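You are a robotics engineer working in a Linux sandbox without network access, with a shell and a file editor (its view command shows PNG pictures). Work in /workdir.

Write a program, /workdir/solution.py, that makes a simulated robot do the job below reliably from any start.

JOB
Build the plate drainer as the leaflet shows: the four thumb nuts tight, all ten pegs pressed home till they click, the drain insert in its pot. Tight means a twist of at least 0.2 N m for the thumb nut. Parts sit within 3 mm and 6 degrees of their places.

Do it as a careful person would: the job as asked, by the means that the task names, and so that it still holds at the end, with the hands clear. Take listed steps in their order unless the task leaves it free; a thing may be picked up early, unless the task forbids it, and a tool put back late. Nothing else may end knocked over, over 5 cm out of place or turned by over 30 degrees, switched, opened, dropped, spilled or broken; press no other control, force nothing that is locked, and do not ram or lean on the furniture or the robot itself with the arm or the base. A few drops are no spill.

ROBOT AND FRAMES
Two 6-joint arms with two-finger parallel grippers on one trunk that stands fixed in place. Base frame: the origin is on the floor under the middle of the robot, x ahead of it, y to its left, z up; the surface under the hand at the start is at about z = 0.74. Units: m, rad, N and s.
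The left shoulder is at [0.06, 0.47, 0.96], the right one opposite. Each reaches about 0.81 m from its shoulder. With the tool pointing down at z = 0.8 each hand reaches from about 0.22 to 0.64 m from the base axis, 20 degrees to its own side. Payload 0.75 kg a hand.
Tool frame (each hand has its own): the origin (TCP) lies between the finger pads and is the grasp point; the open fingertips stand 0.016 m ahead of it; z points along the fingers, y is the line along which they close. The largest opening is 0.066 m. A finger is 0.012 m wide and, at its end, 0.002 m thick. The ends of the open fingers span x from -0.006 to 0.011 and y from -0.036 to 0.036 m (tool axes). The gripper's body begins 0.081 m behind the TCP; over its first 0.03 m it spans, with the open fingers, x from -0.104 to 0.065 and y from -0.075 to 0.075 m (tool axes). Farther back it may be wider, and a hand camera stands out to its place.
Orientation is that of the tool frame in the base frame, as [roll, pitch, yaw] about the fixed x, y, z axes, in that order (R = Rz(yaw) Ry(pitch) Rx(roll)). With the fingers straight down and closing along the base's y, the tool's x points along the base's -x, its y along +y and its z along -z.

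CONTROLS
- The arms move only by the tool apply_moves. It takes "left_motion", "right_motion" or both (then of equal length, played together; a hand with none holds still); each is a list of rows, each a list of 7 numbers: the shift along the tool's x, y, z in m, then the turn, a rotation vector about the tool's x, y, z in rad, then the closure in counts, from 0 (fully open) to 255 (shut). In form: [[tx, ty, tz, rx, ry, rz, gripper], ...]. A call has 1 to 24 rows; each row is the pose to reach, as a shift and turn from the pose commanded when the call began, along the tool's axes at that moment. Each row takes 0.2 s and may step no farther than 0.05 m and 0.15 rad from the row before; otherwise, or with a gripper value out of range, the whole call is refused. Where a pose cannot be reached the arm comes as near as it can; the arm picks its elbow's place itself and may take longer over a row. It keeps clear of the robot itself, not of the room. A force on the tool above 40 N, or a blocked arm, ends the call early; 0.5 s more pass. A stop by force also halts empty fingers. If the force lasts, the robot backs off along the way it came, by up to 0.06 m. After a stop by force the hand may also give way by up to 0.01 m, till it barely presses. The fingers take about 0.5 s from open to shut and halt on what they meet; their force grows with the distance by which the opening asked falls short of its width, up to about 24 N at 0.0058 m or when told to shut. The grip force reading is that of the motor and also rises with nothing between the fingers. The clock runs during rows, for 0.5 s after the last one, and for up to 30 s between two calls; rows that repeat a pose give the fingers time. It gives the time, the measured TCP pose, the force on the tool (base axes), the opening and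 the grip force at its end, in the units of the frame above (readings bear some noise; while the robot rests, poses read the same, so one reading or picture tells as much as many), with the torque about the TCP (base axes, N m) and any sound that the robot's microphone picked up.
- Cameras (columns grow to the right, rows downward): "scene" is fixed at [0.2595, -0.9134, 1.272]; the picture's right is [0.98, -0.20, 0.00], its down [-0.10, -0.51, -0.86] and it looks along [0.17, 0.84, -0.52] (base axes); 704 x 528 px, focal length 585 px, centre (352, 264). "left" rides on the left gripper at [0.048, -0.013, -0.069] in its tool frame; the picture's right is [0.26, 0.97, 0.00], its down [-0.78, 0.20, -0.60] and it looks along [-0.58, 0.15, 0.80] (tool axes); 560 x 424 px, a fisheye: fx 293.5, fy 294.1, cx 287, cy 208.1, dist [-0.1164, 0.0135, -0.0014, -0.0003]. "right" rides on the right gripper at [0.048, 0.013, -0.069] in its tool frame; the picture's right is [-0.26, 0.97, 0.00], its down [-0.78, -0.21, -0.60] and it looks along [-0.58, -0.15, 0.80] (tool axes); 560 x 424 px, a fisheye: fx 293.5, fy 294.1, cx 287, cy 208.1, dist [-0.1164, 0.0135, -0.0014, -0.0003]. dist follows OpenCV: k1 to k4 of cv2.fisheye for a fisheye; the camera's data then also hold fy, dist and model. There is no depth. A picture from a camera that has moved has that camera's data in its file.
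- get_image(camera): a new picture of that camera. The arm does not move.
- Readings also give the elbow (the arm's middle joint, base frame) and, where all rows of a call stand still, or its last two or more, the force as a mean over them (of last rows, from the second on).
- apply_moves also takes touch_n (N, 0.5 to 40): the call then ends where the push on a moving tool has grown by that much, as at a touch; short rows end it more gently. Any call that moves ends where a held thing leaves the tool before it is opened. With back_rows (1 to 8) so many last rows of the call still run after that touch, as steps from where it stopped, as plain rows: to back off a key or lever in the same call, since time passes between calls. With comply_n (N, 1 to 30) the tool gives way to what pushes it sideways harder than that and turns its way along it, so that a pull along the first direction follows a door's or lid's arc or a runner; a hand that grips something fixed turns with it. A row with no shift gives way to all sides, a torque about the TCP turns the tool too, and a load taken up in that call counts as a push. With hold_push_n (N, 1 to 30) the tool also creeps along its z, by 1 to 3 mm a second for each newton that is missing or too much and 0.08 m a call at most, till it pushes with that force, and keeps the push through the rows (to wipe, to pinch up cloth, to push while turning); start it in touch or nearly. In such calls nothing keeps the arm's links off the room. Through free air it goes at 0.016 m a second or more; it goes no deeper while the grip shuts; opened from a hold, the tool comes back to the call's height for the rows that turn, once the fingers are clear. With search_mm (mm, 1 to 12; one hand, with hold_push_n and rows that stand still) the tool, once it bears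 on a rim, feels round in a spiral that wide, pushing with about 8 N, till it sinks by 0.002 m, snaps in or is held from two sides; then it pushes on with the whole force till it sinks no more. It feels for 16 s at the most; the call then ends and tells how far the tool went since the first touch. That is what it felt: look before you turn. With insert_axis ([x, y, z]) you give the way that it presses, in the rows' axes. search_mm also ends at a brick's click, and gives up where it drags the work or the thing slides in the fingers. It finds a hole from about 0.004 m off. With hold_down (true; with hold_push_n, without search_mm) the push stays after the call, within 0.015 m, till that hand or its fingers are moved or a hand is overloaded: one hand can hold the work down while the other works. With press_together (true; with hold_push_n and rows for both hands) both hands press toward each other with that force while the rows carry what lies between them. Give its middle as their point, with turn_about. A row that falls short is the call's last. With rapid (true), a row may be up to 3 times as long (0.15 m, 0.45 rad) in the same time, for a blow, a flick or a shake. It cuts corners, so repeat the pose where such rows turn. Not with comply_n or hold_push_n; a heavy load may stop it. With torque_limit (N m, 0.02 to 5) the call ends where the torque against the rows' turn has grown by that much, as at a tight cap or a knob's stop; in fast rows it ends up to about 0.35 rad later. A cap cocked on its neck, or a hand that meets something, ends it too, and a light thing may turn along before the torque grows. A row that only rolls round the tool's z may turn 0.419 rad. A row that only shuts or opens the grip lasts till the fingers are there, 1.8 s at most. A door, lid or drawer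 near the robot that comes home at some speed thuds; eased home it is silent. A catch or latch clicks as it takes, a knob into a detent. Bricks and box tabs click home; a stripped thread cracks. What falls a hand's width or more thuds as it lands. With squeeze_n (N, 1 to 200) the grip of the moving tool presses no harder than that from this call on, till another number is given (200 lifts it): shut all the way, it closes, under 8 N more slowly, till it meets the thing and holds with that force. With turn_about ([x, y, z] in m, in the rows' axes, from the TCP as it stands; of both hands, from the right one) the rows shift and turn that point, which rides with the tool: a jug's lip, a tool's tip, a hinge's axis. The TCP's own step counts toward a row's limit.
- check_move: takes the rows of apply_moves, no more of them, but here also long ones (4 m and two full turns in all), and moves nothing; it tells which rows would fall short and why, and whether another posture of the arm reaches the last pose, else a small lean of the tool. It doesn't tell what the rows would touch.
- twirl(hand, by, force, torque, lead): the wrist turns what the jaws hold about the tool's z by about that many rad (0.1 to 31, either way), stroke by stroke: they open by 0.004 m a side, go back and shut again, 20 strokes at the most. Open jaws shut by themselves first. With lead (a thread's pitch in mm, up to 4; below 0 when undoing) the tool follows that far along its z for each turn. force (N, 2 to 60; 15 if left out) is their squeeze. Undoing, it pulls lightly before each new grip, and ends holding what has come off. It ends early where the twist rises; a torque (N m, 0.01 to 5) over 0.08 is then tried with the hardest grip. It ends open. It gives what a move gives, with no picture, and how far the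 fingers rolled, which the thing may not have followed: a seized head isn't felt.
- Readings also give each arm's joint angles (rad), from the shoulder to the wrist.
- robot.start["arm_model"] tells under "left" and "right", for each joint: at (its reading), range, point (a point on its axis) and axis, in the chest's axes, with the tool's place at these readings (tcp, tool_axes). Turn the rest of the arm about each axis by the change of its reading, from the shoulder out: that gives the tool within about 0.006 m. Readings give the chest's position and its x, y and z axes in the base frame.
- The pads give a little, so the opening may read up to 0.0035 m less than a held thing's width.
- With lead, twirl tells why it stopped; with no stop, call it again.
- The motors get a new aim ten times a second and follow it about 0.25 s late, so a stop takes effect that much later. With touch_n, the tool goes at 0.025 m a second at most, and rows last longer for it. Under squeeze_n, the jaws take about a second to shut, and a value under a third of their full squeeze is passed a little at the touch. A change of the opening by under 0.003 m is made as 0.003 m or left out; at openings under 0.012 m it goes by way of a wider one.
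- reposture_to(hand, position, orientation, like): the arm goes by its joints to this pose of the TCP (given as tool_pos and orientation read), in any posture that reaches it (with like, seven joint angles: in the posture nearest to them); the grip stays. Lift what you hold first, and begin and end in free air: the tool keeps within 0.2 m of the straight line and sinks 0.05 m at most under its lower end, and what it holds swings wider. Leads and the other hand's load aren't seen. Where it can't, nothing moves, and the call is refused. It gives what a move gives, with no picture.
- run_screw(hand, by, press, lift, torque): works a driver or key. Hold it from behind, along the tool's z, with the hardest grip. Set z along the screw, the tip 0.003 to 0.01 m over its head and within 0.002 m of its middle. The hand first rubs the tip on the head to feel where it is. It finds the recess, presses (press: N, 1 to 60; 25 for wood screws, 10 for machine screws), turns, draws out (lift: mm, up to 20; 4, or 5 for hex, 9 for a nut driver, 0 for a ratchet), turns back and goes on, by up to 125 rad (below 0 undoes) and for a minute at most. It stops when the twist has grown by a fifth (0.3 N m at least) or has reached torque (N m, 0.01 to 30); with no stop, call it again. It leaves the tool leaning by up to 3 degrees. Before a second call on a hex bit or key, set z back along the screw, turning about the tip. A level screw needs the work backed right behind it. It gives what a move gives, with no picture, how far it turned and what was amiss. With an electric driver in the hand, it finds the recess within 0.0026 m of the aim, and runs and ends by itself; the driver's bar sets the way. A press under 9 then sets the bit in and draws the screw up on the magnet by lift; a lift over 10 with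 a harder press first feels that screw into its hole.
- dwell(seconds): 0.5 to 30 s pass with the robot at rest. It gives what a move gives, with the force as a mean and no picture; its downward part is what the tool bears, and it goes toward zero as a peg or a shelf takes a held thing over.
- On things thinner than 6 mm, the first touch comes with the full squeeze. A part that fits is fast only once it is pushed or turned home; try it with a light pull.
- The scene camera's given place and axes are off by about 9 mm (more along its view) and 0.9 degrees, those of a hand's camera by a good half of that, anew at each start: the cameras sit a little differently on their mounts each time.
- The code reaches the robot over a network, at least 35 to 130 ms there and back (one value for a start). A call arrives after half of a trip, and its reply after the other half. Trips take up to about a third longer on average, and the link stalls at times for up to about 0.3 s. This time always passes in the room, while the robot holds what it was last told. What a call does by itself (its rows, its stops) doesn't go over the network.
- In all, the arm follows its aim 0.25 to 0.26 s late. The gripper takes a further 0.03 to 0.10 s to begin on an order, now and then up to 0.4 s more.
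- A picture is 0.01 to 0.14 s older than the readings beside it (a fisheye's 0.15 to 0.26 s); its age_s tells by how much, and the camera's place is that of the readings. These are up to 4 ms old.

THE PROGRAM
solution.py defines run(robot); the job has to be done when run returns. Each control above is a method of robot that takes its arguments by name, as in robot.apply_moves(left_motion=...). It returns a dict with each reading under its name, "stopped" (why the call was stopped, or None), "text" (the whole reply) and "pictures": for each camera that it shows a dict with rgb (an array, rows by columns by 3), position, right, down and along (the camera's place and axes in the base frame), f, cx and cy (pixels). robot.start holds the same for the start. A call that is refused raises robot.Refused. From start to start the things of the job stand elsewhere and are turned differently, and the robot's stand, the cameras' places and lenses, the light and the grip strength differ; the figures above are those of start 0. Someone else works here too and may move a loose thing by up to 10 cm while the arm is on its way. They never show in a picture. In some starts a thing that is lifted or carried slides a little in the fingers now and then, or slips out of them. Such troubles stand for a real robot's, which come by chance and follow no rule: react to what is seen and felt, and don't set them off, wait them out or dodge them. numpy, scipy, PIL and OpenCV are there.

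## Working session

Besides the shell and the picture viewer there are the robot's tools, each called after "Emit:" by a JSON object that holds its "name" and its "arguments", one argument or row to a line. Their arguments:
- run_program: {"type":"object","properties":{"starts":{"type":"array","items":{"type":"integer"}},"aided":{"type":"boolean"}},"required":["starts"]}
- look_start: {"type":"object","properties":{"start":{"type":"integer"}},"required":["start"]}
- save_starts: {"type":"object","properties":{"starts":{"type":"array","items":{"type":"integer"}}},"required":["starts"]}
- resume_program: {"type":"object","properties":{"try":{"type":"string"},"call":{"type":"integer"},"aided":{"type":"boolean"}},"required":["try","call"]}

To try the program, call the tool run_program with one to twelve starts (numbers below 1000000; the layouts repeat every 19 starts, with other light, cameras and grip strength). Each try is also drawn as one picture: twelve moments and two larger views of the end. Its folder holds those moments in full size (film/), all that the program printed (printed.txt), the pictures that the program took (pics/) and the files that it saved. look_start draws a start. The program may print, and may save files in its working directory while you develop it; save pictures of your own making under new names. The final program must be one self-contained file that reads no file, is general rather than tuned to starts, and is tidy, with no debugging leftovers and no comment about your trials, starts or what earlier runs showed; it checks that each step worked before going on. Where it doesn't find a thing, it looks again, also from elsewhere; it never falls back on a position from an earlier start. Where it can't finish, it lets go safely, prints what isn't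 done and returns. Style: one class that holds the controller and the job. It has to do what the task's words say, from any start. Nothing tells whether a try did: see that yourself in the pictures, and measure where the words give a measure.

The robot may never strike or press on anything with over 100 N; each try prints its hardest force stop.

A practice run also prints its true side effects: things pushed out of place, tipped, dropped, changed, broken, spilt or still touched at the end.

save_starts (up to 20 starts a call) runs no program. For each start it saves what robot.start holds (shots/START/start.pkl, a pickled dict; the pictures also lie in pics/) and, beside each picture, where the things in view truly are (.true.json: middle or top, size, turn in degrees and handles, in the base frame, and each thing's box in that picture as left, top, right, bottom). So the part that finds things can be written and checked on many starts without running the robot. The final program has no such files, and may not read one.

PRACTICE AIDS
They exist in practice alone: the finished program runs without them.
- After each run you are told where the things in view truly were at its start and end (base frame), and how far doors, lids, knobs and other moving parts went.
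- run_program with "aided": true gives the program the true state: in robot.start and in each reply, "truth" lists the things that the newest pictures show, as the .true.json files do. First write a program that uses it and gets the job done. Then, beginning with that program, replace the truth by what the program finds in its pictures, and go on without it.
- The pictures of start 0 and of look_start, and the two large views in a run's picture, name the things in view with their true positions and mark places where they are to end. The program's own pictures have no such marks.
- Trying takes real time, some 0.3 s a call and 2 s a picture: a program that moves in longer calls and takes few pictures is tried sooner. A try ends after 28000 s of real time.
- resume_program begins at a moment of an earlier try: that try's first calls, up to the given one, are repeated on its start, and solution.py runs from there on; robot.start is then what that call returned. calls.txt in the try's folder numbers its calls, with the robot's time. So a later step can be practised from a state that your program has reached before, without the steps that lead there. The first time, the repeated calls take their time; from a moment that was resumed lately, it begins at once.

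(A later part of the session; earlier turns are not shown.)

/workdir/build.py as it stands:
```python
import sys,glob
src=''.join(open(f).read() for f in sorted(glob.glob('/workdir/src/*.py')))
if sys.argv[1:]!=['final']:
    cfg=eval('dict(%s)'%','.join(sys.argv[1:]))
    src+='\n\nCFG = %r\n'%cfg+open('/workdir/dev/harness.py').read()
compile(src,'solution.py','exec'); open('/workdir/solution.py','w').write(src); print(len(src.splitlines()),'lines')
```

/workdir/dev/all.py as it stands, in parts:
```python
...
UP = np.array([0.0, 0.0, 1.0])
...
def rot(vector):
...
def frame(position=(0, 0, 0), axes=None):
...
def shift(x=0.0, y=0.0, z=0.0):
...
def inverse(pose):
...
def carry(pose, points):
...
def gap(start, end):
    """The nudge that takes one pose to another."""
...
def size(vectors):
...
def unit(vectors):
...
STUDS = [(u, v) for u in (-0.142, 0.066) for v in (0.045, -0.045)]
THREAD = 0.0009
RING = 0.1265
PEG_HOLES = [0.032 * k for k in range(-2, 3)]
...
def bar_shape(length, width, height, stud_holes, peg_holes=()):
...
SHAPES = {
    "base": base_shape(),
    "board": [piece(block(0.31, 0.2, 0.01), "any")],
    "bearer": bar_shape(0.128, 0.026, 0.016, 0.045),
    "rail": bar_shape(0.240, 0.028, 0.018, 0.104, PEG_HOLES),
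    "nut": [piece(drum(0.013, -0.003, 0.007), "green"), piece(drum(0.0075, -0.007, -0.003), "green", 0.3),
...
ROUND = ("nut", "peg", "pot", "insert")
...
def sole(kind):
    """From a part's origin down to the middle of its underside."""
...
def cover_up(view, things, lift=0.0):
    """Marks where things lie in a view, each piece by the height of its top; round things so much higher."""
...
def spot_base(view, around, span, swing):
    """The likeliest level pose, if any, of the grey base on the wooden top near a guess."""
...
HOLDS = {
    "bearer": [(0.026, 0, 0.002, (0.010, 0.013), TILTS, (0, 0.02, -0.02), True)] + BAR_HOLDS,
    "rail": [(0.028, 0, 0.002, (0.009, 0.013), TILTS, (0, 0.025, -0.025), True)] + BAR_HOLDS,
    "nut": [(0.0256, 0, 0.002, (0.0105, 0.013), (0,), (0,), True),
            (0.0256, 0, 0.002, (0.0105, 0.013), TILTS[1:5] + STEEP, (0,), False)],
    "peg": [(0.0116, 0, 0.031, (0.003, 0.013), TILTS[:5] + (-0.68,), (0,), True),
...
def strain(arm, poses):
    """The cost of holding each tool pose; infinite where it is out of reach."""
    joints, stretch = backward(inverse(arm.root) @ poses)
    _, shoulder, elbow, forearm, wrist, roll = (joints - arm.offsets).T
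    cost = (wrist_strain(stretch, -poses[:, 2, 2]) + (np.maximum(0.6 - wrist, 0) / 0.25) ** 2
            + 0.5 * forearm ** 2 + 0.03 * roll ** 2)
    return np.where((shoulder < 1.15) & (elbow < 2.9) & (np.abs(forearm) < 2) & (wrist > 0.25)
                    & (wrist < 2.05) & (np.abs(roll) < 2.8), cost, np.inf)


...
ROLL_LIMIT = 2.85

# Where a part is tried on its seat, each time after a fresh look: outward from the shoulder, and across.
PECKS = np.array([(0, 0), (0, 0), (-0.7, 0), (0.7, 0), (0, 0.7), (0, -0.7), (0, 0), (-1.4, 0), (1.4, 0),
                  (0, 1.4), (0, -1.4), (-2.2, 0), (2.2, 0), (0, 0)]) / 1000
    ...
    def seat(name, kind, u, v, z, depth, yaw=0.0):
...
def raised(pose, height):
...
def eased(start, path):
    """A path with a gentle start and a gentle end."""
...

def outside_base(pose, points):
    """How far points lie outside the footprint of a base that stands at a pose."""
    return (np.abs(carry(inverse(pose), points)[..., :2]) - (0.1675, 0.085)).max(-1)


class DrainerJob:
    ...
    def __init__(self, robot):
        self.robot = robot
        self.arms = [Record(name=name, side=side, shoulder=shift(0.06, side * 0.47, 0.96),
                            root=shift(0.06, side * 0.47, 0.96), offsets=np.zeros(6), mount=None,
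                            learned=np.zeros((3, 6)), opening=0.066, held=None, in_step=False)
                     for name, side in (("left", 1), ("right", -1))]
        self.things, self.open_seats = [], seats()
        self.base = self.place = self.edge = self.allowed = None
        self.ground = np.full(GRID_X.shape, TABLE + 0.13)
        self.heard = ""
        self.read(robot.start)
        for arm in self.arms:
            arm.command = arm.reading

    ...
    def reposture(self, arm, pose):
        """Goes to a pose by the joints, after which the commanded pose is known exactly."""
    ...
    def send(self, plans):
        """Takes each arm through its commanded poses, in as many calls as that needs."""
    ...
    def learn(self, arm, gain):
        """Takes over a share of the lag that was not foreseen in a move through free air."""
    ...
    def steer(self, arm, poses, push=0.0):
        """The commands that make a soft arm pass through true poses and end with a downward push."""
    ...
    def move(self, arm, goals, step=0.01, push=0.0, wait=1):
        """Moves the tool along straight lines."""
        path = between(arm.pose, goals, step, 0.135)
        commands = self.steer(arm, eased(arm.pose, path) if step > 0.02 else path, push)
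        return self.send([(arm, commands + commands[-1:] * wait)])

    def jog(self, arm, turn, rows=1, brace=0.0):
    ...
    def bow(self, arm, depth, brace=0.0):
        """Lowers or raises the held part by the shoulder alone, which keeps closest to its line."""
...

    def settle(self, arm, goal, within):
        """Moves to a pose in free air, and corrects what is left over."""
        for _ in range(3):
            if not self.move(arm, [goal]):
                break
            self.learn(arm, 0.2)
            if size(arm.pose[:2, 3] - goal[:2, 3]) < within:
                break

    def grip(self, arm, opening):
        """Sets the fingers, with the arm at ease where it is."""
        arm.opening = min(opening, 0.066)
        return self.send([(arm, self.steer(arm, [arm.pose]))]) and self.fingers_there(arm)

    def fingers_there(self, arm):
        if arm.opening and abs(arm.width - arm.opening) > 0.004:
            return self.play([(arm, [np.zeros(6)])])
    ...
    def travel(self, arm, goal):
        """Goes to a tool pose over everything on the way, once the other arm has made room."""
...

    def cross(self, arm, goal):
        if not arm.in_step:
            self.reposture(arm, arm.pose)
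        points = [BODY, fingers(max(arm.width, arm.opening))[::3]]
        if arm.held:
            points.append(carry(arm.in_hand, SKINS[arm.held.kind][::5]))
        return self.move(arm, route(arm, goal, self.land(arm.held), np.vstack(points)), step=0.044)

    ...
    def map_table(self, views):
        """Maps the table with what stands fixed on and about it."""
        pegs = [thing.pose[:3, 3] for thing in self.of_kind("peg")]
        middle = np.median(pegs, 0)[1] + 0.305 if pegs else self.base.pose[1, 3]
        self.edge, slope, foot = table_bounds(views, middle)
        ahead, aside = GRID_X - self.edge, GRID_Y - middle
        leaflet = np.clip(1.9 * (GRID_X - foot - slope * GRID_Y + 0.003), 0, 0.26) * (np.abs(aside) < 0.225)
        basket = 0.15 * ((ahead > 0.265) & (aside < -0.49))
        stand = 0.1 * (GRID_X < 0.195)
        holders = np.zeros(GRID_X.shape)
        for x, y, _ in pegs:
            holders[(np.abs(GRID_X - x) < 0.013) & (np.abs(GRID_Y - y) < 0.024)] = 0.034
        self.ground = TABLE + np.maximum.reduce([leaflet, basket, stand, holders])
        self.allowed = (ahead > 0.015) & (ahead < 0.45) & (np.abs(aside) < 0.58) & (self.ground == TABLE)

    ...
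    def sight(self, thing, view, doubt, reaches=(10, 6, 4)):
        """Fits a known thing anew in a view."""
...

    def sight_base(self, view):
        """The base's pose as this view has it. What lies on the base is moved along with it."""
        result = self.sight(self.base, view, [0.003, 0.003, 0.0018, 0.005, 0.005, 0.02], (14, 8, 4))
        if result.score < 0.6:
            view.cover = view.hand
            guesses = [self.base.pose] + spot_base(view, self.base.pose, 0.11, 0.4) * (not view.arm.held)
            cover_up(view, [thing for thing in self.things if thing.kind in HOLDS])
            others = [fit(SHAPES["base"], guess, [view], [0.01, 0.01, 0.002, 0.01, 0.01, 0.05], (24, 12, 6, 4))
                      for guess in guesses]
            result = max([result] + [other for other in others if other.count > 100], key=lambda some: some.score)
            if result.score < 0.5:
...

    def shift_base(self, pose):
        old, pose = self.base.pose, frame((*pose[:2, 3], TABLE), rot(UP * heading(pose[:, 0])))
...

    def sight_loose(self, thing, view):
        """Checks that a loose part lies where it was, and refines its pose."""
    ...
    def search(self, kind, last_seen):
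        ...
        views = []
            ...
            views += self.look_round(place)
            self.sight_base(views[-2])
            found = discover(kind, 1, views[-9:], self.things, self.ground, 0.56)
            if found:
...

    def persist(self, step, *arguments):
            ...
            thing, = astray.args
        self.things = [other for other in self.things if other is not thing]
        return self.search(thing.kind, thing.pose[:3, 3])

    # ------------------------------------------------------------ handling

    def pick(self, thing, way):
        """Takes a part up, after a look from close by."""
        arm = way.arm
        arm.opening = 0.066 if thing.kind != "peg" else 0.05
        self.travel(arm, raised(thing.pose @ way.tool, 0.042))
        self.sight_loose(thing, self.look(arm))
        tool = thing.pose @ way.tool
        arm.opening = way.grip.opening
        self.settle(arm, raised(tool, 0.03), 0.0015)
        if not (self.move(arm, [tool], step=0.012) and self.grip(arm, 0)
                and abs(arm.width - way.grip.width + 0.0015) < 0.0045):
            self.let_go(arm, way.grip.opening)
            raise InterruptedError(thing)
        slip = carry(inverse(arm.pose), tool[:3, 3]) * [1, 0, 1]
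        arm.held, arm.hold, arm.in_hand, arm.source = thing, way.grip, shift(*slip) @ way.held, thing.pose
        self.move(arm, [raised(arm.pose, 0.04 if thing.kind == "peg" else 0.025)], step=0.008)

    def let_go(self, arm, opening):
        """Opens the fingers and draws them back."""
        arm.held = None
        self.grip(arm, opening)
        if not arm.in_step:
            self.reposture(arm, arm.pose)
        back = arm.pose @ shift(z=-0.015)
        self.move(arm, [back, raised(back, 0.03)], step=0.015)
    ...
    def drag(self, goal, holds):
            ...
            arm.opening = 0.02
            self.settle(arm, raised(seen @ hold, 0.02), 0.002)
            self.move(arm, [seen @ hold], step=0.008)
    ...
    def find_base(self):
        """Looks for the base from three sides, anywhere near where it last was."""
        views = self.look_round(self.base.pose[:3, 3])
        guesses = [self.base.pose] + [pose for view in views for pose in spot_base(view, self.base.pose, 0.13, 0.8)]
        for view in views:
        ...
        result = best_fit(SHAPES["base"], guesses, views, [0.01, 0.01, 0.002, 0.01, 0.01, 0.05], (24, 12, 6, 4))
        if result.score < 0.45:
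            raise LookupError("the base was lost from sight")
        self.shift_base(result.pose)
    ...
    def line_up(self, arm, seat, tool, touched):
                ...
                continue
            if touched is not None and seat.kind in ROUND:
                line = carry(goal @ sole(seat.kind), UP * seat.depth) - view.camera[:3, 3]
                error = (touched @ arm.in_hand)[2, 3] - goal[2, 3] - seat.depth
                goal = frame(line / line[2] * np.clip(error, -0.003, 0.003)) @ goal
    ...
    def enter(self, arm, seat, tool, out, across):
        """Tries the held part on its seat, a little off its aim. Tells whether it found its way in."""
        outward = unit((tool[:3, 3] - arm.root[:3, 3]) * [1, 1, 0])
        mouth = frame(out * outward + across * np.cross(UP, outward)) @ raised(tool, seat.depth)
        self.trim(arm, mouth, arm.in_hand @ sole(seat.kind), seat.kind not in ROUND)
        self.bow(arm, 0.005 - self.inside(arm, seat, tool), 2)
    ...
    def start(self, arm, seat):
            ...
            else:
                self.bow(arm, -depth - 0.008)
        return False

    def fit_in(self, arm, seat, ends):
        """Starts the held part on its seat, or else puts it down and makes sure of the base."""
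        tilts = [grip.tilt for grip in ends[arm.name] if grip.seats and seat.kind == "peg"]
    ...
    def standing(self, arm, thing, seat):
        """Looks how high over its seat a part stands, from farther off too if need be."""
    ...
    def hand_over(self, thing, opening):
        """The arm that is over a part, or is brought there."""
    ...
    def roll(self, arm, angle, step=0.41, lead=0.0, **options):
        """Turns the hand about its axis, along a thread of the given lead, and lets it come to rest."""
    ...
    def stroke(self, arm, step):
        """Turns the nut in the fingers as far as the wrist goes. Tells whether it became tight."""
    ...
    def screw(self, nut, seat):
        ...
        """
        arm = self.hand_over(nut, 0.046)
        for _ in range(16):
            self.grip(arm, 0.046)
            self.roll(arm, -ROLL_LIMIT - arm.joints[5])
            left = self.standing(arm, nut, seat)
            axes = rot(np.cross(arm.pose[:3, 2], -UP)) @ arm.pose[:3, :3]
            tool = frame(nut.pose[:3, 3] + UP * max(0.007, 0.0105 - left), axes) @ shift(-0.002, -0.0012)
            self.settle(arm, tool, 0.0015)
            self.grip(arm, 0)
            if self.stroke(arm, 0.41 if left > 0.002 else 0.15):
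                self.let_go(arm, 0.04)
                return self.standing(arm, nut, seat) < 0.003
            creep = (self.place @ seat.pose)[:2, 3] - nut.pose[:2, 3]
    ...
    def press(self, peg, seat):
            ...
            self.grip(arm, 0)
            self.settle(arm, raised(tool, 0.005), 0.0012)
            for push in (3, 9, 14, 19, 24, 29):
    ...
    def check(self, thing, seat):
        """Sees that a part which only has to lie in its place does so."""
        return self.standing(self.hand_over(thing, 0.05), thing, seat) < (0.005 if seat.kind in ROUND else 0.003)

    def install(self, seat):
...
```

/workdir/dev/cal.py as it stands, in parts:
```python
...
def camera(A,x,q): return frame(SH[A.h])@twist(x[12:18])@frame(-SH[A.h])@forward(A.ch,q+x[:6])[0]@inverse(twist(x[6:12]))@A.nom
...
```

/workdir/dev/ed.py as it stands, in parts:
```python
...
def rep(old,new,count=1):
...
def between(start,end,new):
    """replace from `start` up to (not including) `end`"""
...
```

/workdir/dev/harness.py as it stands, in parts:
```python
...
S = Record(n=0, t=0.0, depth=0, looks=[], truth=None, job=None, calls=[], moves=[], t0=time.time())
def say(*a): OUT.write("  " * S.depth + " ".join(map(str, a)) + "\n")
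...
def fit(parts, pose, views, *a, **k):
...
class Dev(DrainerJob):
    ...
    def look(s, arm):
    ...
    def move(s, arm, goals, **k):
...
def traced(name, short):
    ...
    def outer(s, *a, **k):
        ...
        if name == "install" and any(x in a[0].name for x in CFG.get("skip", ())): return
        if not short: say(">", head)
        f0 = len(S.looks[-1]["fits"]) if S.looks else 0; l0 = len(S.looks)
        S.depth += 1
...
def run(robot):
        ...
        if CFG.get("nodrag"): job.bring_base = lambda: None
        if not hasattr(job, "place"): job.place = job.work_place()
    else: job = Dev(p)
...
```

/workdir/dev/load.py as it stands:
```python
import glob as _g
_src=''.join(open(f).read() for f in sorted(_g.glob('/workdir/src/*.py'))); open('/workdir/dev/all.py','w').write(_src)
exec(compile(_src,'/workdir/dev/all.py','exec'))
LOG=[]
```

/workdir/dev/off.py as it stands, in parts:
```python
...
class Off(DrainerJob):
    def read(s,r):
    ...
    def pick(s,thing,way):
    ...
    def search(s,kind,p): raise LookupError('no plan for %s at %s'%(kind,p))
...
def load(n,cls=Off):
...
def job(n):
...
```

```bash
cd /workdir && cat > dev/e1.py <<'EOF'
exec(open('/workdir/dev/ed.py').read())
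# setbacks
rep('''    """The cost of holding each tool pose; infinite where it is out of reach."""''',
    '''    """The cost of holding each tool pose: infinite out of reach, and high where something went wrong."""''')
rep('''            + 0.5 * forearm ** 2 + 0.03 * roll ** 2)
''','''            + 0.5 * forearm ** 2 + 0.03 * roll ** 2)
    for setback in arm.setbacks:
        cost += 4 * (np.abs((poses - setback) * (1, 1, 1, 10)).max((1, 2)) < 0.2)
''')
rep('''learned=np.zeros((3, 6)), opening=0.066, held=None, in_step=False)''',
    '''learned=np.zeros((3, 6)), opening=0.066, held=None, in_step=False, setbacks=[])''')
rep('''        """Moves the tool along straight lines."""
        path = between(arm.pose, goals, step, 0.135)
        commands = self.steer(arm, eased(arm.pose, path) if step > 0.02 else path, push)
        return self.send([(arm, commands + commands[-1:] * wait)])
''','''        """Moves the tool along straight lines. Tells whether nothing stopped it or held it up."""
        path = between(arm.pose, goals, step, 0.135)
        commands = self.steer(arm, eased(arm.pose, path) if step > 0.02 else path, push)
        return self.send([(arm, commands + commands[-1:] * wait)]) and abs(arm.pose[2, 3] - path[-1][2, 3]) < 0.009
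''')
between('''    def settle(self''','''    def grip(self''','''    def settle(self, arm, goal, within):
        """Moves to a pose in free air, and corrects what is left over along each axis."""
        for _ in range(3):
            if not self.move(arm, [goal]):
                return False
            self.learn(arm, 0.2)
            if size(gap(arm.pose, goal)[:3] / within) < 1:
                break
        return True

    def fall_in_step(self, arm):
        """After a stop, the commanded pose is in doubt till the arm has been sent somewhere by its joints."""
        if not arm.in_step:
            self.reposture(arm, arm.pose)

''')
rep('''    def cross(self, arm, goal):
        if not arm.in_step:
            self.reposture(arm, arm.pose)
''','''    def cross(self, arm, goal):
        self.fall_in_step(arm)
''')
rep('''        self.grip(arm, opening)
        if not arm.in_step:
            self.reposture(arm, arm.pose)
''','''        self.grip(arm, opening)
        self.fall_in_step(arm)
''')
rep('''self.settle(arm, raised(seen @ hold, 0.02), 0.002)''','''self.settle(arm, raised(seen @ hold, 0.02), (0.002, 0.002, 0.02))''')
rep('''self.settle(arm, raised(tool, 0.005), 0.0012)''','''self.settle(arm, raised(tool, 0.005), (0.0012, 0.0012, 0.02))''')
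between('''    def pick(self''','''    def let_go(self''','''    def pick(self, thing, way):
        """Takes a part up, after a look from close by."""
        arm, tool = way.arm, thing.pose @ way.tool
        arm.opening = 0.066 if thing.kind != "peg" else 0.05
        if self.travel(arm, raised(tool, 0.042)):
            self.sight_loose(thing, self.look(arm))
            tool, arm.opening = thing.pose @ way.tool, way.grip.opening
            if (self.settle(arm, raised(tool, 0.03), (0.0015, 0.0015, 0.02)) and self.move(arm, [tool], step=0.012)
                    and self.grip(arm, 0) and abs(arm.width - way.grip.width + 0.0015) < 0.0045):
                slip, taken = carry(inverse(arm.pose), tool[:3, 3]) * [1, 0, 1], arm.pose
                arm.held, arm.hold, arm.in_hand, arm.source = thing, way.grip, shift(*slip) @ way.held, thing.pose
                if self.move(arm, [raised(taken, 0.04 if thing.kind == "peg" else 0.025)], step=0.008):
                    return
                self.move(arm, [taken], step=0.008)
        arm.setbacks.append(tool)
        self.let_go(arm, way.grip.opening)
        raise InterruptedError(thing)

''')
# base sighting
between('''    def sight_base(self''','''    def shift_base(self''','''    def fit_base(self, guesses, views):
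        """The best fit of the base from rough guesses, each with the fitted parts moved along."""
        best = Record(score=0.0, pose=self.base.pose)
        for pose in guesses:
            for _ in range(3):
                moved = pose @ inverse(self.base.pose)
                things = [Record(kind=thing.kind, pose=moved @ thing.pose if thing.seat else thing.pose)
                          for thing in self.things if thing.kind in HOLDS]
                for view in views:
                    cover_up(view, things)
                result = fit(SHAPES["base"], pose, views, [0.01, 0.01, 0.002, 0.01, 0.01, 0.05], (24, 12, 6, 4))
                pose = result.pose
            if result.score > best.score and result.count > 80:
                best = result
        return best

    def sight_base(self, view):
        """The base's pose as this view has it. What lies on the base is moved along with it."""
        result = self.sight(self.base, view, [0.003, 0.003, 0.0018, 0.005, 0.005, 0.02], (14, 8, 4))
        if result.score < 0.6:
            result = max(result, self.fit_base([self.base.pose], [view]), key=lambda some: some.score)
            if result.score < 0.5:
                return None
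        self.shift_base(result.pose)
        return result.pose

''')
between('''        guesses = [self.base.pose] + [pose for view in views for pose in spot_base''','''        if result.score < 0.45:
            raise LookupError("the base was lost''','''        spotted = [pose for view in views for pose in spot_base(view, self.base.pose, 0.13, 0.8)]
        rough = self.fit_base([self.base.pose] + spotted, views).pose
        result = self.fit_base([rough @ shift(x, y) for x in np.arange(-3, 4) * 0.025 for y in (0, -0.025, 0.025)], views)
''')
rep('''            self.sight_base(views[-2])
''','')
rep('''        self.things = [other for other in self.things if other is not thing]
        return self.search(''','''        self.things = [other for other in self.things if other is not thing]
        if outside_base(self.base.pose, thing.pose[:3, 3]) < 0.03:
            self.find_base()
        return self.search(''')
# basket
rep('''        basket = 0.15 * ((ahead > 0.265) & (aside < -0.49))
''','''        basket = 0.09 * ((ahead > 0.28) & (aside < -0.437) | (ahead > 0.355) & (aside < -0.412))
''')
# bars: touch correction, pecks along the bar
rep('''            if touched is not None and seat.kind in ROUND:
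                line = carry(goal @ sole(seat.kind), UP * seat.depth) - view.camera[:3, 3]
''','''            if touched is not None:
                line = sight_line(seat, goal, view.camera[:3, 3])
''')
rep('''def outside_base(pose, points):''','''def sight_line(seat, goal, eye):
    """The line from a camera to the mouth of a seat; for a bar, to the farther stud and along the bar alone."""
    line = carry(goal @ sole(seat.kind), UP * seat.depth) - eye
    if seat.kind in ROUND:
        return line
    along = line @ goal[:3, 0]
    return goal[:3, 0] * (along + np.sign(along) * STUD_HOLES[seat.kind]) + UP * line[2]


def outside_base(pose, points):''')
rep('''THREAD = 0.0009
''','''STUD_HOLES = {"bearer": 0.045, "rail": 0.104}
THREAD = 0.0009
''')
rep('''bar_shape(0.128, 0.026, 0.016, 0.045)''','''bar_shape(0.128, 0.026, 0.016, STUD_HOLES["bearer"])''')
rep('''bar_shape(0.240, 0.028, 0.018, 0.104, PEG_HOLES)''','''bar_shape(0.240, 0.028, 0.018, STUD_HOLES["rail"], PEG_HOLES)''')
rep('''        outward = unit((tool[:3, 3] - arm.root[:3, 3]) * [1, 1, 0])
        mouth = frame(out * outward + across * np.cross(UP, outward)) @ raised(tool, seat.depth)
''','''        line = tool[:3, 3] - arm.root[:3, 3] if seat.kind in ROUND else -tool[:3, 0]
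        outward, out = unit(line * [1, 1, 0]), out * (1 if seat.kind in ROUND else 1.8)
        mouth = frame(out * outward + across * np.cross(UP, outward)) @ raised(tool, seat.depth)
''')
rep('''# Where a part is tried on its seat, each time after a fresh look: outward from the shoulder, and across.
''','''# Where a part is tried on its seat, each time after a fresh look: outward from the shoulder or along a bar,
# and across.
''')
rep('''            else:
                self.bow(arm, -depth - 0.008)
        return False
''','''            else:
                self.bow(arm, -depth - 0.008)
        arm.setbacks.append(tools[index])
        return False
''')
# screw
between('''        arm = self.hand_over(nut, 0.046)''','''            if self.stroke(arm''','''        arm = self.hand_over(nut, 0.046)
        for _ in range(18):
            self.grip(arm, 0.046)
            self.fall_in_step(arm)
            self.move(arm, [raised(arm.pose, 0.005)])
            self.roll(arm, -ROLL_LIMIT - arm.joints[5])
            left = self.standing(arm, nut, seat)
            axes = rot(np.cross(arm.pose[:3, 2], -UP)) @ arm.pose[:3, :3]
            tool = frame(nut.pose[:3, 3] + UP * max(0.0085, 0.012 - left), axes) @ shift(-0.002, -0.0012)
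            if not (self.settle(arm, tool, 0.0018) and self.grip(arm, 0) and arm.width < 0.0275):
                continue
''')
rep('''        return self.standing(self.hand_over(thing, 0.05), thing, seat) < (0.005 if seat.kind in ROUND else 0.003)
''','''        leeway = {"pot": 0.005, "insert": 0.012}.get(seat.kind, 0.003)
        return self.standing(self.hand_over(thing, 0.05), thing, seat) < leeway
''')
EOF
./py dev/e1.py && python3 - <<'EOF'
import re
p='/workdir/dev/harness.py'; s=open(p).read()
s=s.replace('''        if not hasattr(job, "place")''','''        for a in job.arms: a.setbacks = getattr(a, "setbacks", [])
        if not hasattr(job, "place")''')
open(p,'w').write(s)
EOF
grep -n "settle(" src/*.py; cat dev/off.py | head -40
```

```text
src/f_job.py:202:    def settle(self, arm, goal, within):
src/f_job.py:496:            if (self.settle(arm, raised(tool, 0.03), (0.0015, 0.0015, 0.02)) and self.move(arm, [tool], step=0.012)
src/f_job.py:676:            self.settle(arm, raised(seen @ hold, 0.02), (0.002, 0.002, 0.02))
src/g_fit.py:279:            if not (self.settle(arm, tool, 0.0018) and self.grip(arm, 0) and arm.width < 0.0275):
src/g_fit.py:315:            self.settle(arm, raised(tool, 0.005), (0.0012, 0.0012, 0.02))
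"""offline planner test with a teleporting world: ./py dev/off.py [starts]"""
import sys,glob,pickle,time
sys.path.insert(0,'/workdir/dev')
exec(open('/workdir/dev/load.py').read())
np.set_printoptions(precision=3,suppress=True,linewidth=200)
import multiprocessing as mp
def desc(arm,tool):
    q,s=backward(inverse(arm.root)@tool); return '%s s%.3f t%d'%(arm.name[0].upper(),s[0],np.degrees(lean(tool)))
class Off(DrainerJob):
    def read(s,r):
        for a in s.arms: a.reading=np.eye(4)
    def pick(s,thing,way):
        s.out.append('  pick %s %s l%d %s a%.2f c%.1f'%(thing.kind,thing.pose[:3,3],np.degrees(lean(thing.pose)),desc(way.arm,thing.pose@way.tool),way.grip.family[1],way.cost)); a=way.arm; a.held,a.hold,a.in_hand=thing,way.grip,way.held; s.n+=1; s.worst=max(s.worst,way.cost)
    def put_down(s,arm,rel,rest):
        s.out[-1]+=' -> put %s l%d/%d %s'%(rest[:3,3],np.degrees(lean(rel)),np.degrees(lean(rest)),desc(arm,rel@inverse(arm.in_hand))); arm.held.pose=rest; arm.held=None
    def fit_in(s,arm,seat,ends):
        goal=s.base.pose@seat.pose; tools=shift(z=.003)@goal@TURNINGS[seat.kind]@inverse(arm.in_hand); c,i=cheapest(arm,tools,arm.hold.width+.002,s.land(arm.held))
        s.out[-1]+=' => %s %s c%.1f'%(seat.name,desc(arm,tools[i]),c); arm.held.pose=goal; arm.held=None
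    def screw(s,*a): return True
    press=check=screw
    def search(s,kind,p): raise LookupError('no plan for %s at %s'%(kind,p))
    def persist(s,f,*a):
        try: return f(*a)
        except InterruptedError as e: s.search(e.args[0].kind,e.args[0].pose[:3,3])
    def drag(s,goal,holds): s.out.append('  drag %s -> %s'%(s.base.pose[:2,3],goal[:2,3])); s.shift_base(goal)
def load(n,cls=Off):
    j=cls.__new__(cls); fresh=cls(Record(start=None)); vars(j).update(vars(fresh)); vars(j).update(pickle.load(open(f'/workdir/dev/cache/J{n}.pkl','rb'))); j.open_seats=seats(); j.place=j.work_place(); j.out=[]; j.n=0; j.worst=0
    for a in j.arms: a.pose=frame((0.29,a.side*0.42,1.02),pointing(0))
    return j
def job(n):
    cv2.setNumThreads(1); t0=time.time(); j=load(n); err=''
    try:
        j.bring_base()
        while j.open_seats: j.install(j.open_seats[0]); j.open_seats.pop(0)
    except LookupError as e: err=' FAIL '+str(e)
    open(f'/workdir/v/off{n}.txt','w').write('\n'.join(j.out)+'\n')
    return '%s(%d) base y%d picks %d worst %.1f %ds%s'%(n,n%19,j.base.pose[1,3]*1000,j.n,j.worst,time.time()-t0,err)
ALL=sorted(int(p.split('/J')[-1][:-4]) for p in glob.glob('/workdir/dev/cache/J*.pkl'))
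if __name__=='__main__':
    R=[n for n in ALL if len(sys.argv)<2 or str(n) in sys.argv[1:]]
```

```bash
cd /workdir && cat > dev/t21.py <<'EOF'
import pickle,glob,numpy as np,sys
for d in sorted(glob.glob('/workdir/runs/%s*'%sys.argv[1])):
    D=pickle.load(open(d+'/looks.pkl','rb')); M=D['moves']
    print(d[-11:],' '.join('#%d:%s/%s/%.0f'%(m['n'],m['held'],m['k'].get('step',''),m['e'][2]*1000) for m in M if abs(m['e'][2])>.0055 and not m['k'].get('push'))[:900])
EOF
./py dev/t21.py 044; ./py dev/t21.py 039; ./py dev/t1.py 2>&1 | cut -c1-120
```

```text
044_start39 #357:rail/0.044/-6 #482:rail/0.044/-6
044_start43 #247:nut/0.008/-12 #248:nut/0.044/-12 #251:nut/0.008/-10 #253:nut/0.008/-13 #255:nut/0.044/16 #257:nut/0.008/37 #273:nut/0.008/-19 #274:nut/0.044/-14 #277:nut/0.008/-11 #279:nut/0.008/-14 #281:nut/0.044/16 #283:nut/0.008/37 #299:nut/0.008/-18 #300:nut/0.044/-12 #302:nut/0.008/-11 #304:nut/0.008/-14 #306:nut/0.044/14 #308:nut/0.008/35 #324:nut/0.008/-20 #325:nut/0.044/-12 #327:nut/0.008/-11 #329:nut/0.008/-12 #332:nut/0.044/15 #334:nut/0.008/33 #350:nut/0.008/-19 #351:nut/0.044/-12 #353:nut/0.008/-11 #355:nut/0.008/-14 #357:nut/0.044/14 #359:nut/0.008/36 #375:nut/0.008/-17 #376:nut/0.044/-13 #379:nut/0.008/-11 #381:nut/0.008/-15 #384:nut/0.044/15 #386:nut/0.008/39
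044_start46 #151:None/0.044/-6 #163:rail/0.005/7 #309:None/0.044/18 #311:None//25 #312:None//25 #313:None//25 #314:None/0.012/55 #325:None/0.044/18 #327:None//9 #328:None//7 #329:None/0.012/12 #342:None//-6 #408:None//13 #412:None//15 #414:None//16 #428:nut/0.008/-11 #429:nut/0.044/-11 #431:nut/0.008/-9 #433:nut/0.008/-11 #435:nut/0.044/18 #437:nut/0.008/39 #453:nut/0.008/-9 #454:nut/0.044/-7 #457:nut/0.008/-10 #459:nut/0.008/-11 #461:nut/0.044/15 #463:nut/0.008/36 #479:nut/0.008/-10 #480:nut/0.044/-7 #483:nut/0.008/-13 #485:nut/0.008/-11 #487:nut/0.008/-8 #489:nut/0.044/9 #491:nut/0.008/25 #508:nut/0.008/-9 #509:nut/0.044/-8 #510:nut/0.008/-7 #512:nut/0.008/-10 #514:nut/0.008/-11 #516:nut/0.044/9 #518:nut/0.008/26 #533:nut/0.008/-9 #534:nut/0.044/-7 #537:nut/0.008/-11 #539:nut/0.008/-9 #541:nut/0.044/9 #543:nut/0.008/27 #559:nut/0.008/-9 #560:nut/0.044/-6 #563:nut/0.008/-10 #565:nut/0.008/-9 #567:n
044_start49 #160:None/0.044/-6 #465:nut/0.044/6 #642:None//-6
039_start38 #484:peg/0.008/6 #596:None/0.044/-6
039_start40 
039_start41 #590:nut/0.008/-7 #591:nut/0.044/-7 #631:peg/0.044/7 #634:peg//6 #1012:peg/0.008/7
039_start42 
018_start19(0) 6+8 7+8 7+8 base [521. -40.] cal 7s stock 9s 
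018_start20(1) 8+9 8+9 8+9 base [481. -12.] cal 7s stock 10s 
018_start21(2) 6+8 7+8 7+8 base [530. -52.] cal 7s stock 13s 
018_start22(3) 8+8 8+8 8+8 base [498.  76.] cal 7s stock 11s 
018_start23(4) 6+8 6+8 6+8 base [542.  -1.] cal 7s stock 7s 
018_start24(5) 6+8 6+8 6+8 base [520. -61.] cal 7s stock 16s 
018_start25(6) 7+8 7+8 7+8 base [523. -14.] cal 7s stock 14s 
018_start26(7) 7+8 7+8 7+8 base [536. -26.] cal 7s stock 40s 
018_start27(8) 6+7 6+8 6+8 base [531. -52.] cal 7s stock 11s 
018_start28(9) 7+8 6+9 7+9 base [508.  11.] cal 7s stock 31s 
019_start29(10) 7+7 7+8 7+8 base [521.   1.] cal 7s stock 10s 
019_start30(11) 7+8 7+8 7+8 base [568.   4.] cal 7s stock 10s 
019_start31(12) 7+8 7+8 7+8 base [536.  44.] cal 7s stock 11s 
019_start33(14) 6+5 7+7 7+7 base [586.  62.] cal 7s stock 11s 
019_start34(15) 6+8 6+8 6+8 base [535. -45.] cal 7s stock 12s 
019_start35(16) 6+7 7+9 7+9 base [515. -50.] cal 7s stock 14s 
019_start36(17) 5+6 7+7 7+7 base [512.  51.] cal 7s stock 13s 
019_start37(18) 6+8 7+8 7+8 base [542. -40.] cal 6s stock 7s 
039_start38(0) 7+8 7+8 7+8 base [521. -40.] cal 6s stock 7s 
039_start40(2) 2+8 7+8 7+8 base [531. -52.] cal 6s stock 42s 
039_start41(3) 8+7 8+7 8+7 base [497.  74.] cal 7s stock 16s 
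039_start42(4) 7+9 7+9 7+9 base [541.  -0.] cal 7s stock 10s 
044_start39(1) 8+9 8+9 8+9 base [481. -11.] cal 6s stock 8s 
044_start43(5) 5+8 6+8 6+8 base [523. -62.] cal 6s stock 15s 
044_start46(8) 6+6 6+8 6+8 base [530. -50.] cal 6s stock 16s 
044_start49(11) 5+8 6+8 6+8 base [569.   2.] cal 6s stock 10s 
```

```bash
cd /workdir && sed -i 's/abs(arm.pose\[2, 3\] - path\[-1\]\[2, 3\]) < 0.009/abs(arm.pose[2, 3] - path[-1][2, 3]) < 0.008/' src/f_job.py && ./py dev/off.py
```

```text
19(0) base y-15 picks 23 worst 3.4 3s
20(1) base y-15 picks 24 worst 3.4 3s
21(2) base y-27 picks 25 worst 5.6 4s
22(3) base y22 picks 26 worst 5.6 5s
23(4) base y-15 picks 26 worst 3.2 5s
24(5) base y-29 picks 24 worst 5.3 4s
25(6) base y-15 picks 24 worst 5.7 4s
26(7) base y-15 picks 23 worst 3.3 4s
27(8) base y-31 picks 26 worst 3.9 6s
28(9) base y-15 picks 24 worst 3.5 4s
29(10) base y-15 picks 23 worst 4.3 4s
30(11) base y-15 picks 25 worst 4.2 4s
31(12) base y20 picks 24 worst 5.4 3s
33(14) base y16 picks 25 worst 7.3 4s
34(15) base y-15 picks 24 worst 6.3 3s
35(16) base y-15 picks 25 worst 3.3 5s
36(17) base y20 picks 25 worst 5.3 4s
37(18) base y-21 picks 24 worst 3.0 4s
38(0) base y-15 picks 23 worst 3.4 3s
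39(1) base y-15 picks 24 worst 3.2 4s
40(2) base y-29 picks 24 worst 8.4 4s
41(3) base y22 picks 26 worst 5.6 4s
42(4) base y-15 picks 26 worst 3.3 5s
43(5) base y-29 picks 24 worst 3.7 4s
46(8) base y-29 picks 26 worst 3.1 5s
49(11) base y-15 picks 25 worst 4.3 4s
```

```bash
cd /workdir && python3 - <<'EOF'
p='/workdir/dev/harness.py'; s=open(p).read()
s=s.replace('''        if not short: say(">", head)
''','''        if name == "install": S.seat_t = S.t
        if name == "pick" and S.t - getattr(S, "seat_t", S.t) > 520: raise LookupError("dev time limit")
        if not short: say(">", head)
''')
open(p,'w').write(s)
EOF
python3 build.py
```

```text
2141 lines
```

Emit:
{"name": "run_program", "arguments": {
  "starts": [52,54,55,59]
}}

```text
start 52: the program ran to its end; ended at 1770 s after 1098 calls; force stops 0; side effects: none; picture: runs/046_start52/film.png
truly, at the start (base frame, m): drainer base middle [0.582, 0.067, 0.764], turned -92.0 degrees; short bearer middle [0.419, 0.121, 0.748], turned -68.0 degrees; peg rail middle [0.552, 0.382, 0.759], turned -2.0 degrees; short bearer middle [0.629, 0.314, 0.758], turned -2.0 degrees; peg rail middle [0.604, 0.472, 0.759], turned 168.0 degrees; cutlery pot middle [0.59, -0.178, 0.79], turned -40.0 degrees; drain insert middle [0.673, -0.317, 0.8], turned -56.0 degrees; thumb nut middle [0.436, -0.122, 0.747], turned -23.0 degrees; thumb nut middle [0.684, -0.243, 0.757], turned 173.0 degrees; thumb nut middle [0.684, -0.138, 0.747], turned 169.0 degrees; thumb nut middle [0.359, -0.344, 0.747], turned -170.0 degrees; plate peg middle [0.475, -0.179, 0.792], turned -90.0 degrees; plate peg middle [0.475, -0.217, 0.792], turned -90.0 degrees; plate peg middle [0.475, -0.255, 0.792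], turned -90.0 degrees; plate peg middle [0.475, -0.293, 0.792], turned -90.0 degrees; plate peg middle [0.475, -0.331, 0.792], turned -90.0 degrees
truly, at the end (base frame, m): drainer base middle [0.367, 0.057, 0.763], turned -96.0 degrees; short bearer middle [0.361, -0.009, 0.753], turned 174.0 degrees; peg rail middle [0.327, 0.1, 0.769], turned -96.0 degrees; short bearer middle [0.383, 0.198, 0.753], turned -6.0 degrees; peg rail middle [0.416, 0.09, 0.771], turned 84.0 degrees; cutlery pot middle [0.53, -0.445, 0.78], turned -40.0 degrees; drain insert middle [0.67, -0.315, 0.8], turned -56.0 degrees; thumb nut middle [0.404, -0.013, 0.787], turned -109.0 degrees; thumb nut middle [0.427, 0.193, 0.787], turned 164.0 degrees; thumb nut middle [0.338, 0.203, 0.785], turned 114.0 degrees; thumb nut middle [0.315, -0.004, 0.785], turned -151.0 degrees; plate peg middle [0.47, -0.179, 0.792], turned -89.0 degrees; plate peg middle [0.419, 0.122, 0.809], turned 39.0 degrees; plate peg middle [0.333, 0.164, 0.807], turned 56.0 degrees; plate peg middle [0.408, 0.026, 0.809], turned 69.0 degrees; plate peg middle [0.423, 0.154, 0.809], turned 68.0 degrees
Stopped: the peg 3 of the near row could not be fitted. Not done: peg 3 of the near row, peg 4 of the near row, peg 5 of the near row, pot, insert
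calls 1098 sim 1770 wall 3571

start 54: the program ran to its end; ended at 1504 s after 738 calls; force stops 0; side effects: none; picture: runs/046_start54/film.png
truly, at the start (base frame, m): drainer base middle [0.518, -0.048, 0.764], turned -87.0 degrees; short bearer middle [0.508, 0.413, 0.748], turned 25.0 degrees; peg rail middle [0.475, 0.271, 0.759], turned -5.0 degrees; short bearer middle [0.388, 0.066, 0.748], turned 97.0 degrees; peg rail middle [0.481, 0.336, 0.759], turned -5.0 degrees; cutlery pot middle [0.369, -0.225, 0.78], turned 18.0 degrees; drain insert middle [0.302, -0.448, 0.79], turned -56.0 degrees; thumb nut middle [0.327, -0.076, 0.747], turned -63.0 degrees; thumb nut middle [0.559, -0.336, 0.757], turned 142.0 degrees; thumb nut middle [0.6, -0.243, 0.752], turned 77.0 degrees; thumb nut middle [0.505, -0.473, 0.747], turned 121.0 degrees; plate peg middle [0.43, -0.28, 0.792], turned -91.0 degrees; plate peg middle [0.43, -0.318, 0.792], turned -91.0 degrees; plate peg middle [0.429, -0.356, 0.792], turned -91.0 degrees; plate peg middle [0.428, -0.394, 0.792], turned -91.0 degrees; plate peg middle [0.428, -0.432, 0.792], turned -91.0 degrees
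truly, at the end (base frame, m): drainer base middle [0.37, -0.004, 0.764], turned -94.0 degrees; short bearer middle [0.379, 0.138, 0.754], turned -4.0 degrees; peg rail middle [0.418, 0.031, 0.771], turned -94.0 degrees; short bearer middle [0.366, -0.07, 0.754], turned 176.0 degrees; peg rail middle [0.328, 0.037, 0.771], turned -94.0 degrees; cutlery pot middle [0.545, -0.063, 0.78], turned -26.0 degrees; drain insert middle [0.302, -0.448, 0.79], turned -56.0 degrees; thumb nut middle [0.411, -0.073, 0.787], turned -75.0 degrees; thumb nut middle [0.321, -0.067, 0.787], turned -140.0 degrees; thumb nut middle [0.328, 0.006, 0.787], turned 118.0 degrees; thumb nut middle [0.425, 0.135, 0.787], turned 108.0 degrees; plate peg middle [0.43, -0.28, 0.792], turned -91.0 degrees; plate peg middle [0.43, -0.318, 0.792], turned -91.0 degrees; plate peg middle [0.429, -0.356, 0.792], turned -91.0 degrees; plate peg middle [0.428, -0.394, 0.792], turned -91.0 degrees; plate peg middle [0.428, -0.432, 0.792], turned -91.0 degrees
Stopped: dev time limit. Not done: near left nut, peg 1 of the far row, peg 2 of the far row, peg 3 of the far row, peg 4 of the far row, peg 5 of the far row, peg 1 of the near row, peg 2 of the near row, peg 3 of the near row, peg 4 of the near row, peg 5 of the near row, pot, insert
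calls 738 sim 1504 wall 2598

start 55: the program ran to its end; ended at 1796 s after 1118 calls; force stops 0; side effects: none; picture: runs/046_start55/film.png
truly, at the start (base frame, m): drainer base middle [0.513, 0.051, 0.764], turned -88.0 degrees; short bearer middle [0.52, 0.397, 0.758], turned 3.0 degrees; peg rail middle [0.479, 0.354, 0.759], turned 3.0 degrees; short bearer middle [0.369, 0.129, 0.748], turned -110.0 degrees; peg rail middle [0.508, 0.494, 0.749], turned 0.0 degrees; cutlery pot middle [0.583, -0.179, 0.79], turned -73.0 degrees; drain insert middle [0.308, -0.366, 0.79], turned -120.0 degrees; thumb nut middle [0.305, -0.112, 0.747], turned 34.0 degrees; thumb nut middle [0.512, -0.402, 0.747], turned 93.0 degrees; thumb nut middle [0.637, -0.074, 0.747], turned -101.0 degrees; thumb nut middle [0.422, -0.427, 0.747], turned 178.0 degrees; plate peg middle [0.425, -0.179, 0.792], turned -90.0 degrees; plate peg middle [0.425, -0.217, 0.792], turned -90.0 degrees; plate peg middle [0.425, -0.255, 0.792], turned -90.0 degrees; plate peg middle [0.425, -0.293, 0.792], turned -90.0 degrees; plate peg middle [0.425, -0.331, 0.792], turned -90.0 degrees
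truly, at the end (base frame, m): drainer base middle [0.356, 0.056, 0.764], turned -94.0 degrees; short bearer middle [0.367, 0.197, 0.754], turned -4.0 degrees; peg rail middle [0.314, 0.097, 0.771], turned -94.0 degrees; short bearer middle [0.351, -0.011, 0.754], turned 176.0 degrees; peg rail middle [0.403, 0.091, 0.771], turned -94.0 degrees; cutlery pot middle [0.348, -0.07, 0.786], turned -20.0 degrees; drain insert middle [0.348, -0.071, 0.8], turned -79.0 degrees; thumb nut middle [0.306, -0.007, 0.787], turned 11.0 degrees; thumb nut middle [0.411, 0.194, 0.787], turned 157.0 degrees; thumb nut middle [0.321, 0.2, 0.787], turned -112.0 degrees; thumb nut middle [0.396, -0.013, 0.787], turned 150.0 degrees; plate peg middle [0.309, 0.032, 0.809], turned -64.0 degrees; plate peg middle [0.318, 0.161, 0.809], turned 70.0 degrees; plate peg middle [0.316, 0.13, 0.809], turned 85.0 degrees; plate peg middle [0.408, 0.155, 0.809], turned 89.0 degrees; plate peg middle [0.406, 0.123, 0.809], turned 89.0 degrees
calls 1118 sim 1796 wall 3718

start 59: the program ran to its end; ended at 1564 s after 1028 calls; force stops 0; side effects: none; picture: runs/046_start59/film.png
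truly, at the start (base frame, m): drainer base middle [0.527, -0.05, 0.764], turned -93.0 degrees; short bearer middle [0.358, 0.129, 0.755], turned 150.0 degrees; peg rail middle [0.47, 0.27, 0.759], turned 8.0 degrees; short bearer middle [0.637, 0.239, 0.757], turned -164.0 degrees; peg rail middle [0.493, 0.359, 0.759], turned -167.0 degrees; cutlery pot middle [0.457, -0.53, 0.78], turned 58.0 degrees; drain insert middle [0.363, -0.256, 0.8], turned 128.0 degrees; thumb nut middle [0.339, -0.087, 0.747], turned -23.0 degrees; thumb nut middle [0.596, -0.422, 0.757], turned -105.0 degrees; thumb nut middle [0.318, -0.494, 0.747], turned -117.0 degrees; thumb nut middle [0.639, -0.401, 0.757], turned 11.0 degrees; plate peg middle [0.425, -0.279, 0.792], turned -90.0 degrees; plate peg middle [0.425, -0.317, 0.792], turned -90.0 degrees; plate peg middle [0.425, -0.355, 0.792], turned -90.0 degrees; plate peg middle [0.425, -0.393, 0.792], turned -90.0 degrees; plate peg middle [0.425, -0.431, 0.792], turned -90.0 degrees
truly, at the end (base frame, m): drainer base middle [0.365, -0.015, 0.764], turned -97.0 degrees; short bearer middle [0.356, -0.08, 0.754], turned -7.0 degrees; peg rail middle [0.414, 0.018, 0.771], turned -97.0 degrees; short bearer middle [0.382, 0.127, 0.754], turned 173.0 degrees; peg rail middle [0.325, 0.029, 0.771], turned 83.0 degrees; cutlery pot middle [0.348, -0.14, 0.786], turned 110.0 degrees; drain insert middle [0.348, -0.14, 0.8], turned 153.0 degrees; thumb nut middle [0.401, -0.086, 0.787], turned -68.0 degrees; thumb nut middle [0.312, -0.074, 0.787], turned -77.0 degrees; thumb nut middle [0.427, 0.121, 0.787], turned -39.0 degrees; thumb nut middle [0.338, 0.132, 0.787], turned 54.0 degrees; plate peg middle [0.333, 0.093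, 0.809], turned 82.0 degrees; plate peg middle [0.329, 0.061, 0.809], turned -21.0 degrees; plate peg middle [0.325, 0.029, 0.809], turned -8.0 degrees; plate peg middle [0.321, -0.003, 0.809], turned -83.0 degrees; plate peg middle [0.316, -0.035, 0.809], turned -38.0 degrees
calls 1028 sim 1564 wall 3355
```

```bash
cd /workdir && dev/sm 046
```

```text
== 046_start52
[42] bring_base: RESTAGE L0.00 RESTAGE R0.00 d 80s | [84] right bearer: L0.52+ 40s | [109] left bearer: L-0.26+ 30s | [129] far rail: L-0.26{135  (left hand): the held thing left the tool; } SEARCH L-0.26---+ 80s | [185] near rail: L0.00+ 29s | [206] far right nut: R0.00+.......t. 128s | [279] near right nut: R0.00+.......t. 143s | [356] far left nut: RESTAGE RESTAGE R0.26 L0.00+.......tt. 151s | [449] near left nut: RESTAGE ROOM RESTAGE R-0.52 RESTAGE R-0.85 L0.00+.......tt. 178s | [557] pf1: R-0.68-+<snap> PF 73s | [605] pf2: R-0.68+<snap> 52s | [637] pf3: R-0.52+<snap> 51s | [670] pf4: R-0.52--+<snap> 60s | [712] pf5: R-0.52+<snap> 46s | [742] pn1: R-0.68-+<snap> PF 75s | [795] pn2: R-0.52+<snap> 59s | [832] pn3: R-0.52 !sight_loose SEARCH R-0.52+<snap> PF PF L0.00 FINDBASE SEARCH PF PF L0.00 FINDBASE SEARCH PF PF L0.00 FINDBASE SEARCH PF PF L0.00 !sight_loose FINDBASE SEARCH 446s
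== 046_start54
[42] bring_base: RESTAGE R0.26 RESTAGE R0.00 RESTAGE R-0.52 d 116s | [98] right bearer: R0.00+ 36s | [120] left bearer: L0.00+ 32s | [140] far rail: L-0.26--+ 49s | [177] near rail: L0.00+ 30s | [197] far right nut: R0.00+.......t. 139s | [272] near right nut: R0.00+.......t. 153s | [359] far left nut: RESTAGE R-0.26 L0.00+.......t. 156s | [455] near left nut: RESTAGE R-1.60 !sight_loose FINDBASE SEARCH RESTAGE ROOM FINDBASE SEARCH RESTAGE ROOM FINDBASE SEARCH RESTAGE ROOM FINDBASE SEARCH RESTAGE ROOM FINDBASE SEARCH RESTAGE R0.85 !sight_loose SEARCH RESTAGE ROOM RESTAGE R-0.52 RESTAGE ROOM SEARCH RESTAGE ROOM FINDBASE SEARCH RESTAGE ROOM FINDBASE SEARCH RESTAGE ROOM FINDBASE SEARCH RESTAGE 743s
== 046_start55
[42] bring_base: RESTAGE L0.00 RESTAGE R0.00 d 80s | [85] right bearer: L0.26+ 35s | [105] left bearer: L0.00+ 30s | [125] far rail: L0.00+wwwL+ 50s | [156] near rail: L0.00+ 26s | [173] far right nut: R0.00+.......t. 126s | [245] near right nut: R0.00+.......t. 122s | [317] far left nut: RESTAGE RESTAGE R0.00 L0.00+.......tt. 156s | [407] near left nut: RESTAGE ROOM RESTAGE R-0.26 RESTAGE R-0.66 L0.00+.......t. 176s | [507] pf1: R-0.68--+<snap> 85s | [565] pf2: R-0.68--+<snap> 70s | [610] pf3: R-0.52+<snap> 58s | [645] pf4: R-0.52+<snap> 47s | [675] pf5: R-0.26+<snap> 36s | [702] pn1: R-0.68+<snap> 55s | [736] pn2: R-0.52-+<snap> 67s | [780] pn3: R-0.52+<snap> PF PF L0.00 FINDBASE SEARCH PF PF L0.00 FINDBASE SEARCH PF PF L0.00{966  (left hand): the held thing left the tool; } FINDBASE SEARCH 360s | [994] pn4: R-0.26----+<snap> 75s | [1055] pn5: R-0.26+<snap> 31s | [1078] pot: R0.00+ 22s | [1093] insert: R0.00+ 37s
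== 046_start59
[42] bring_base: RESTAGE R0.00 RESTAGE L0.00 !sight_loose SEARCH RESTAGE R0.26 d 119s | [95] right bearer: R0.00+ 37s | [120] left bearer: L-0.52+ 33s | [143] far rail: L-0.26------------+ 132s | [252] near rail: L0.00-+ 36s | [278] far right nut: R0.00+.......t. 140s | [358] near right nut: R0.00+.......tt. 148s | [441] far left nut: RESTAGE R-0.26 L0.00+.......t. 158s | [541] near left nut: RESTAGE R-0.26 L0.00+.......t. 150s | [632] pf1: R-0.52+<snap> 61s | [671] pf2: R-0.52+<snap> 57s | [707] pf3: R-0.52+<snap> 46s | [739] pf4: R-0.26+<snap> 41s | [770] pf5: R-0.26-+<snap> 47s | [806] pn1: R-0.52+<snap> 53s | [840] pn2: R-0.26+<snap> 41s | [869] pn3: R-0.26+<snap> 42s | [900] pn4: R-0.26--+<snap> PF 75s | [959] pn5: R0.00-+<snap> 42s | [991] pot: R0.00+ 22s | [1006] insert: R0.00+ 31s
```

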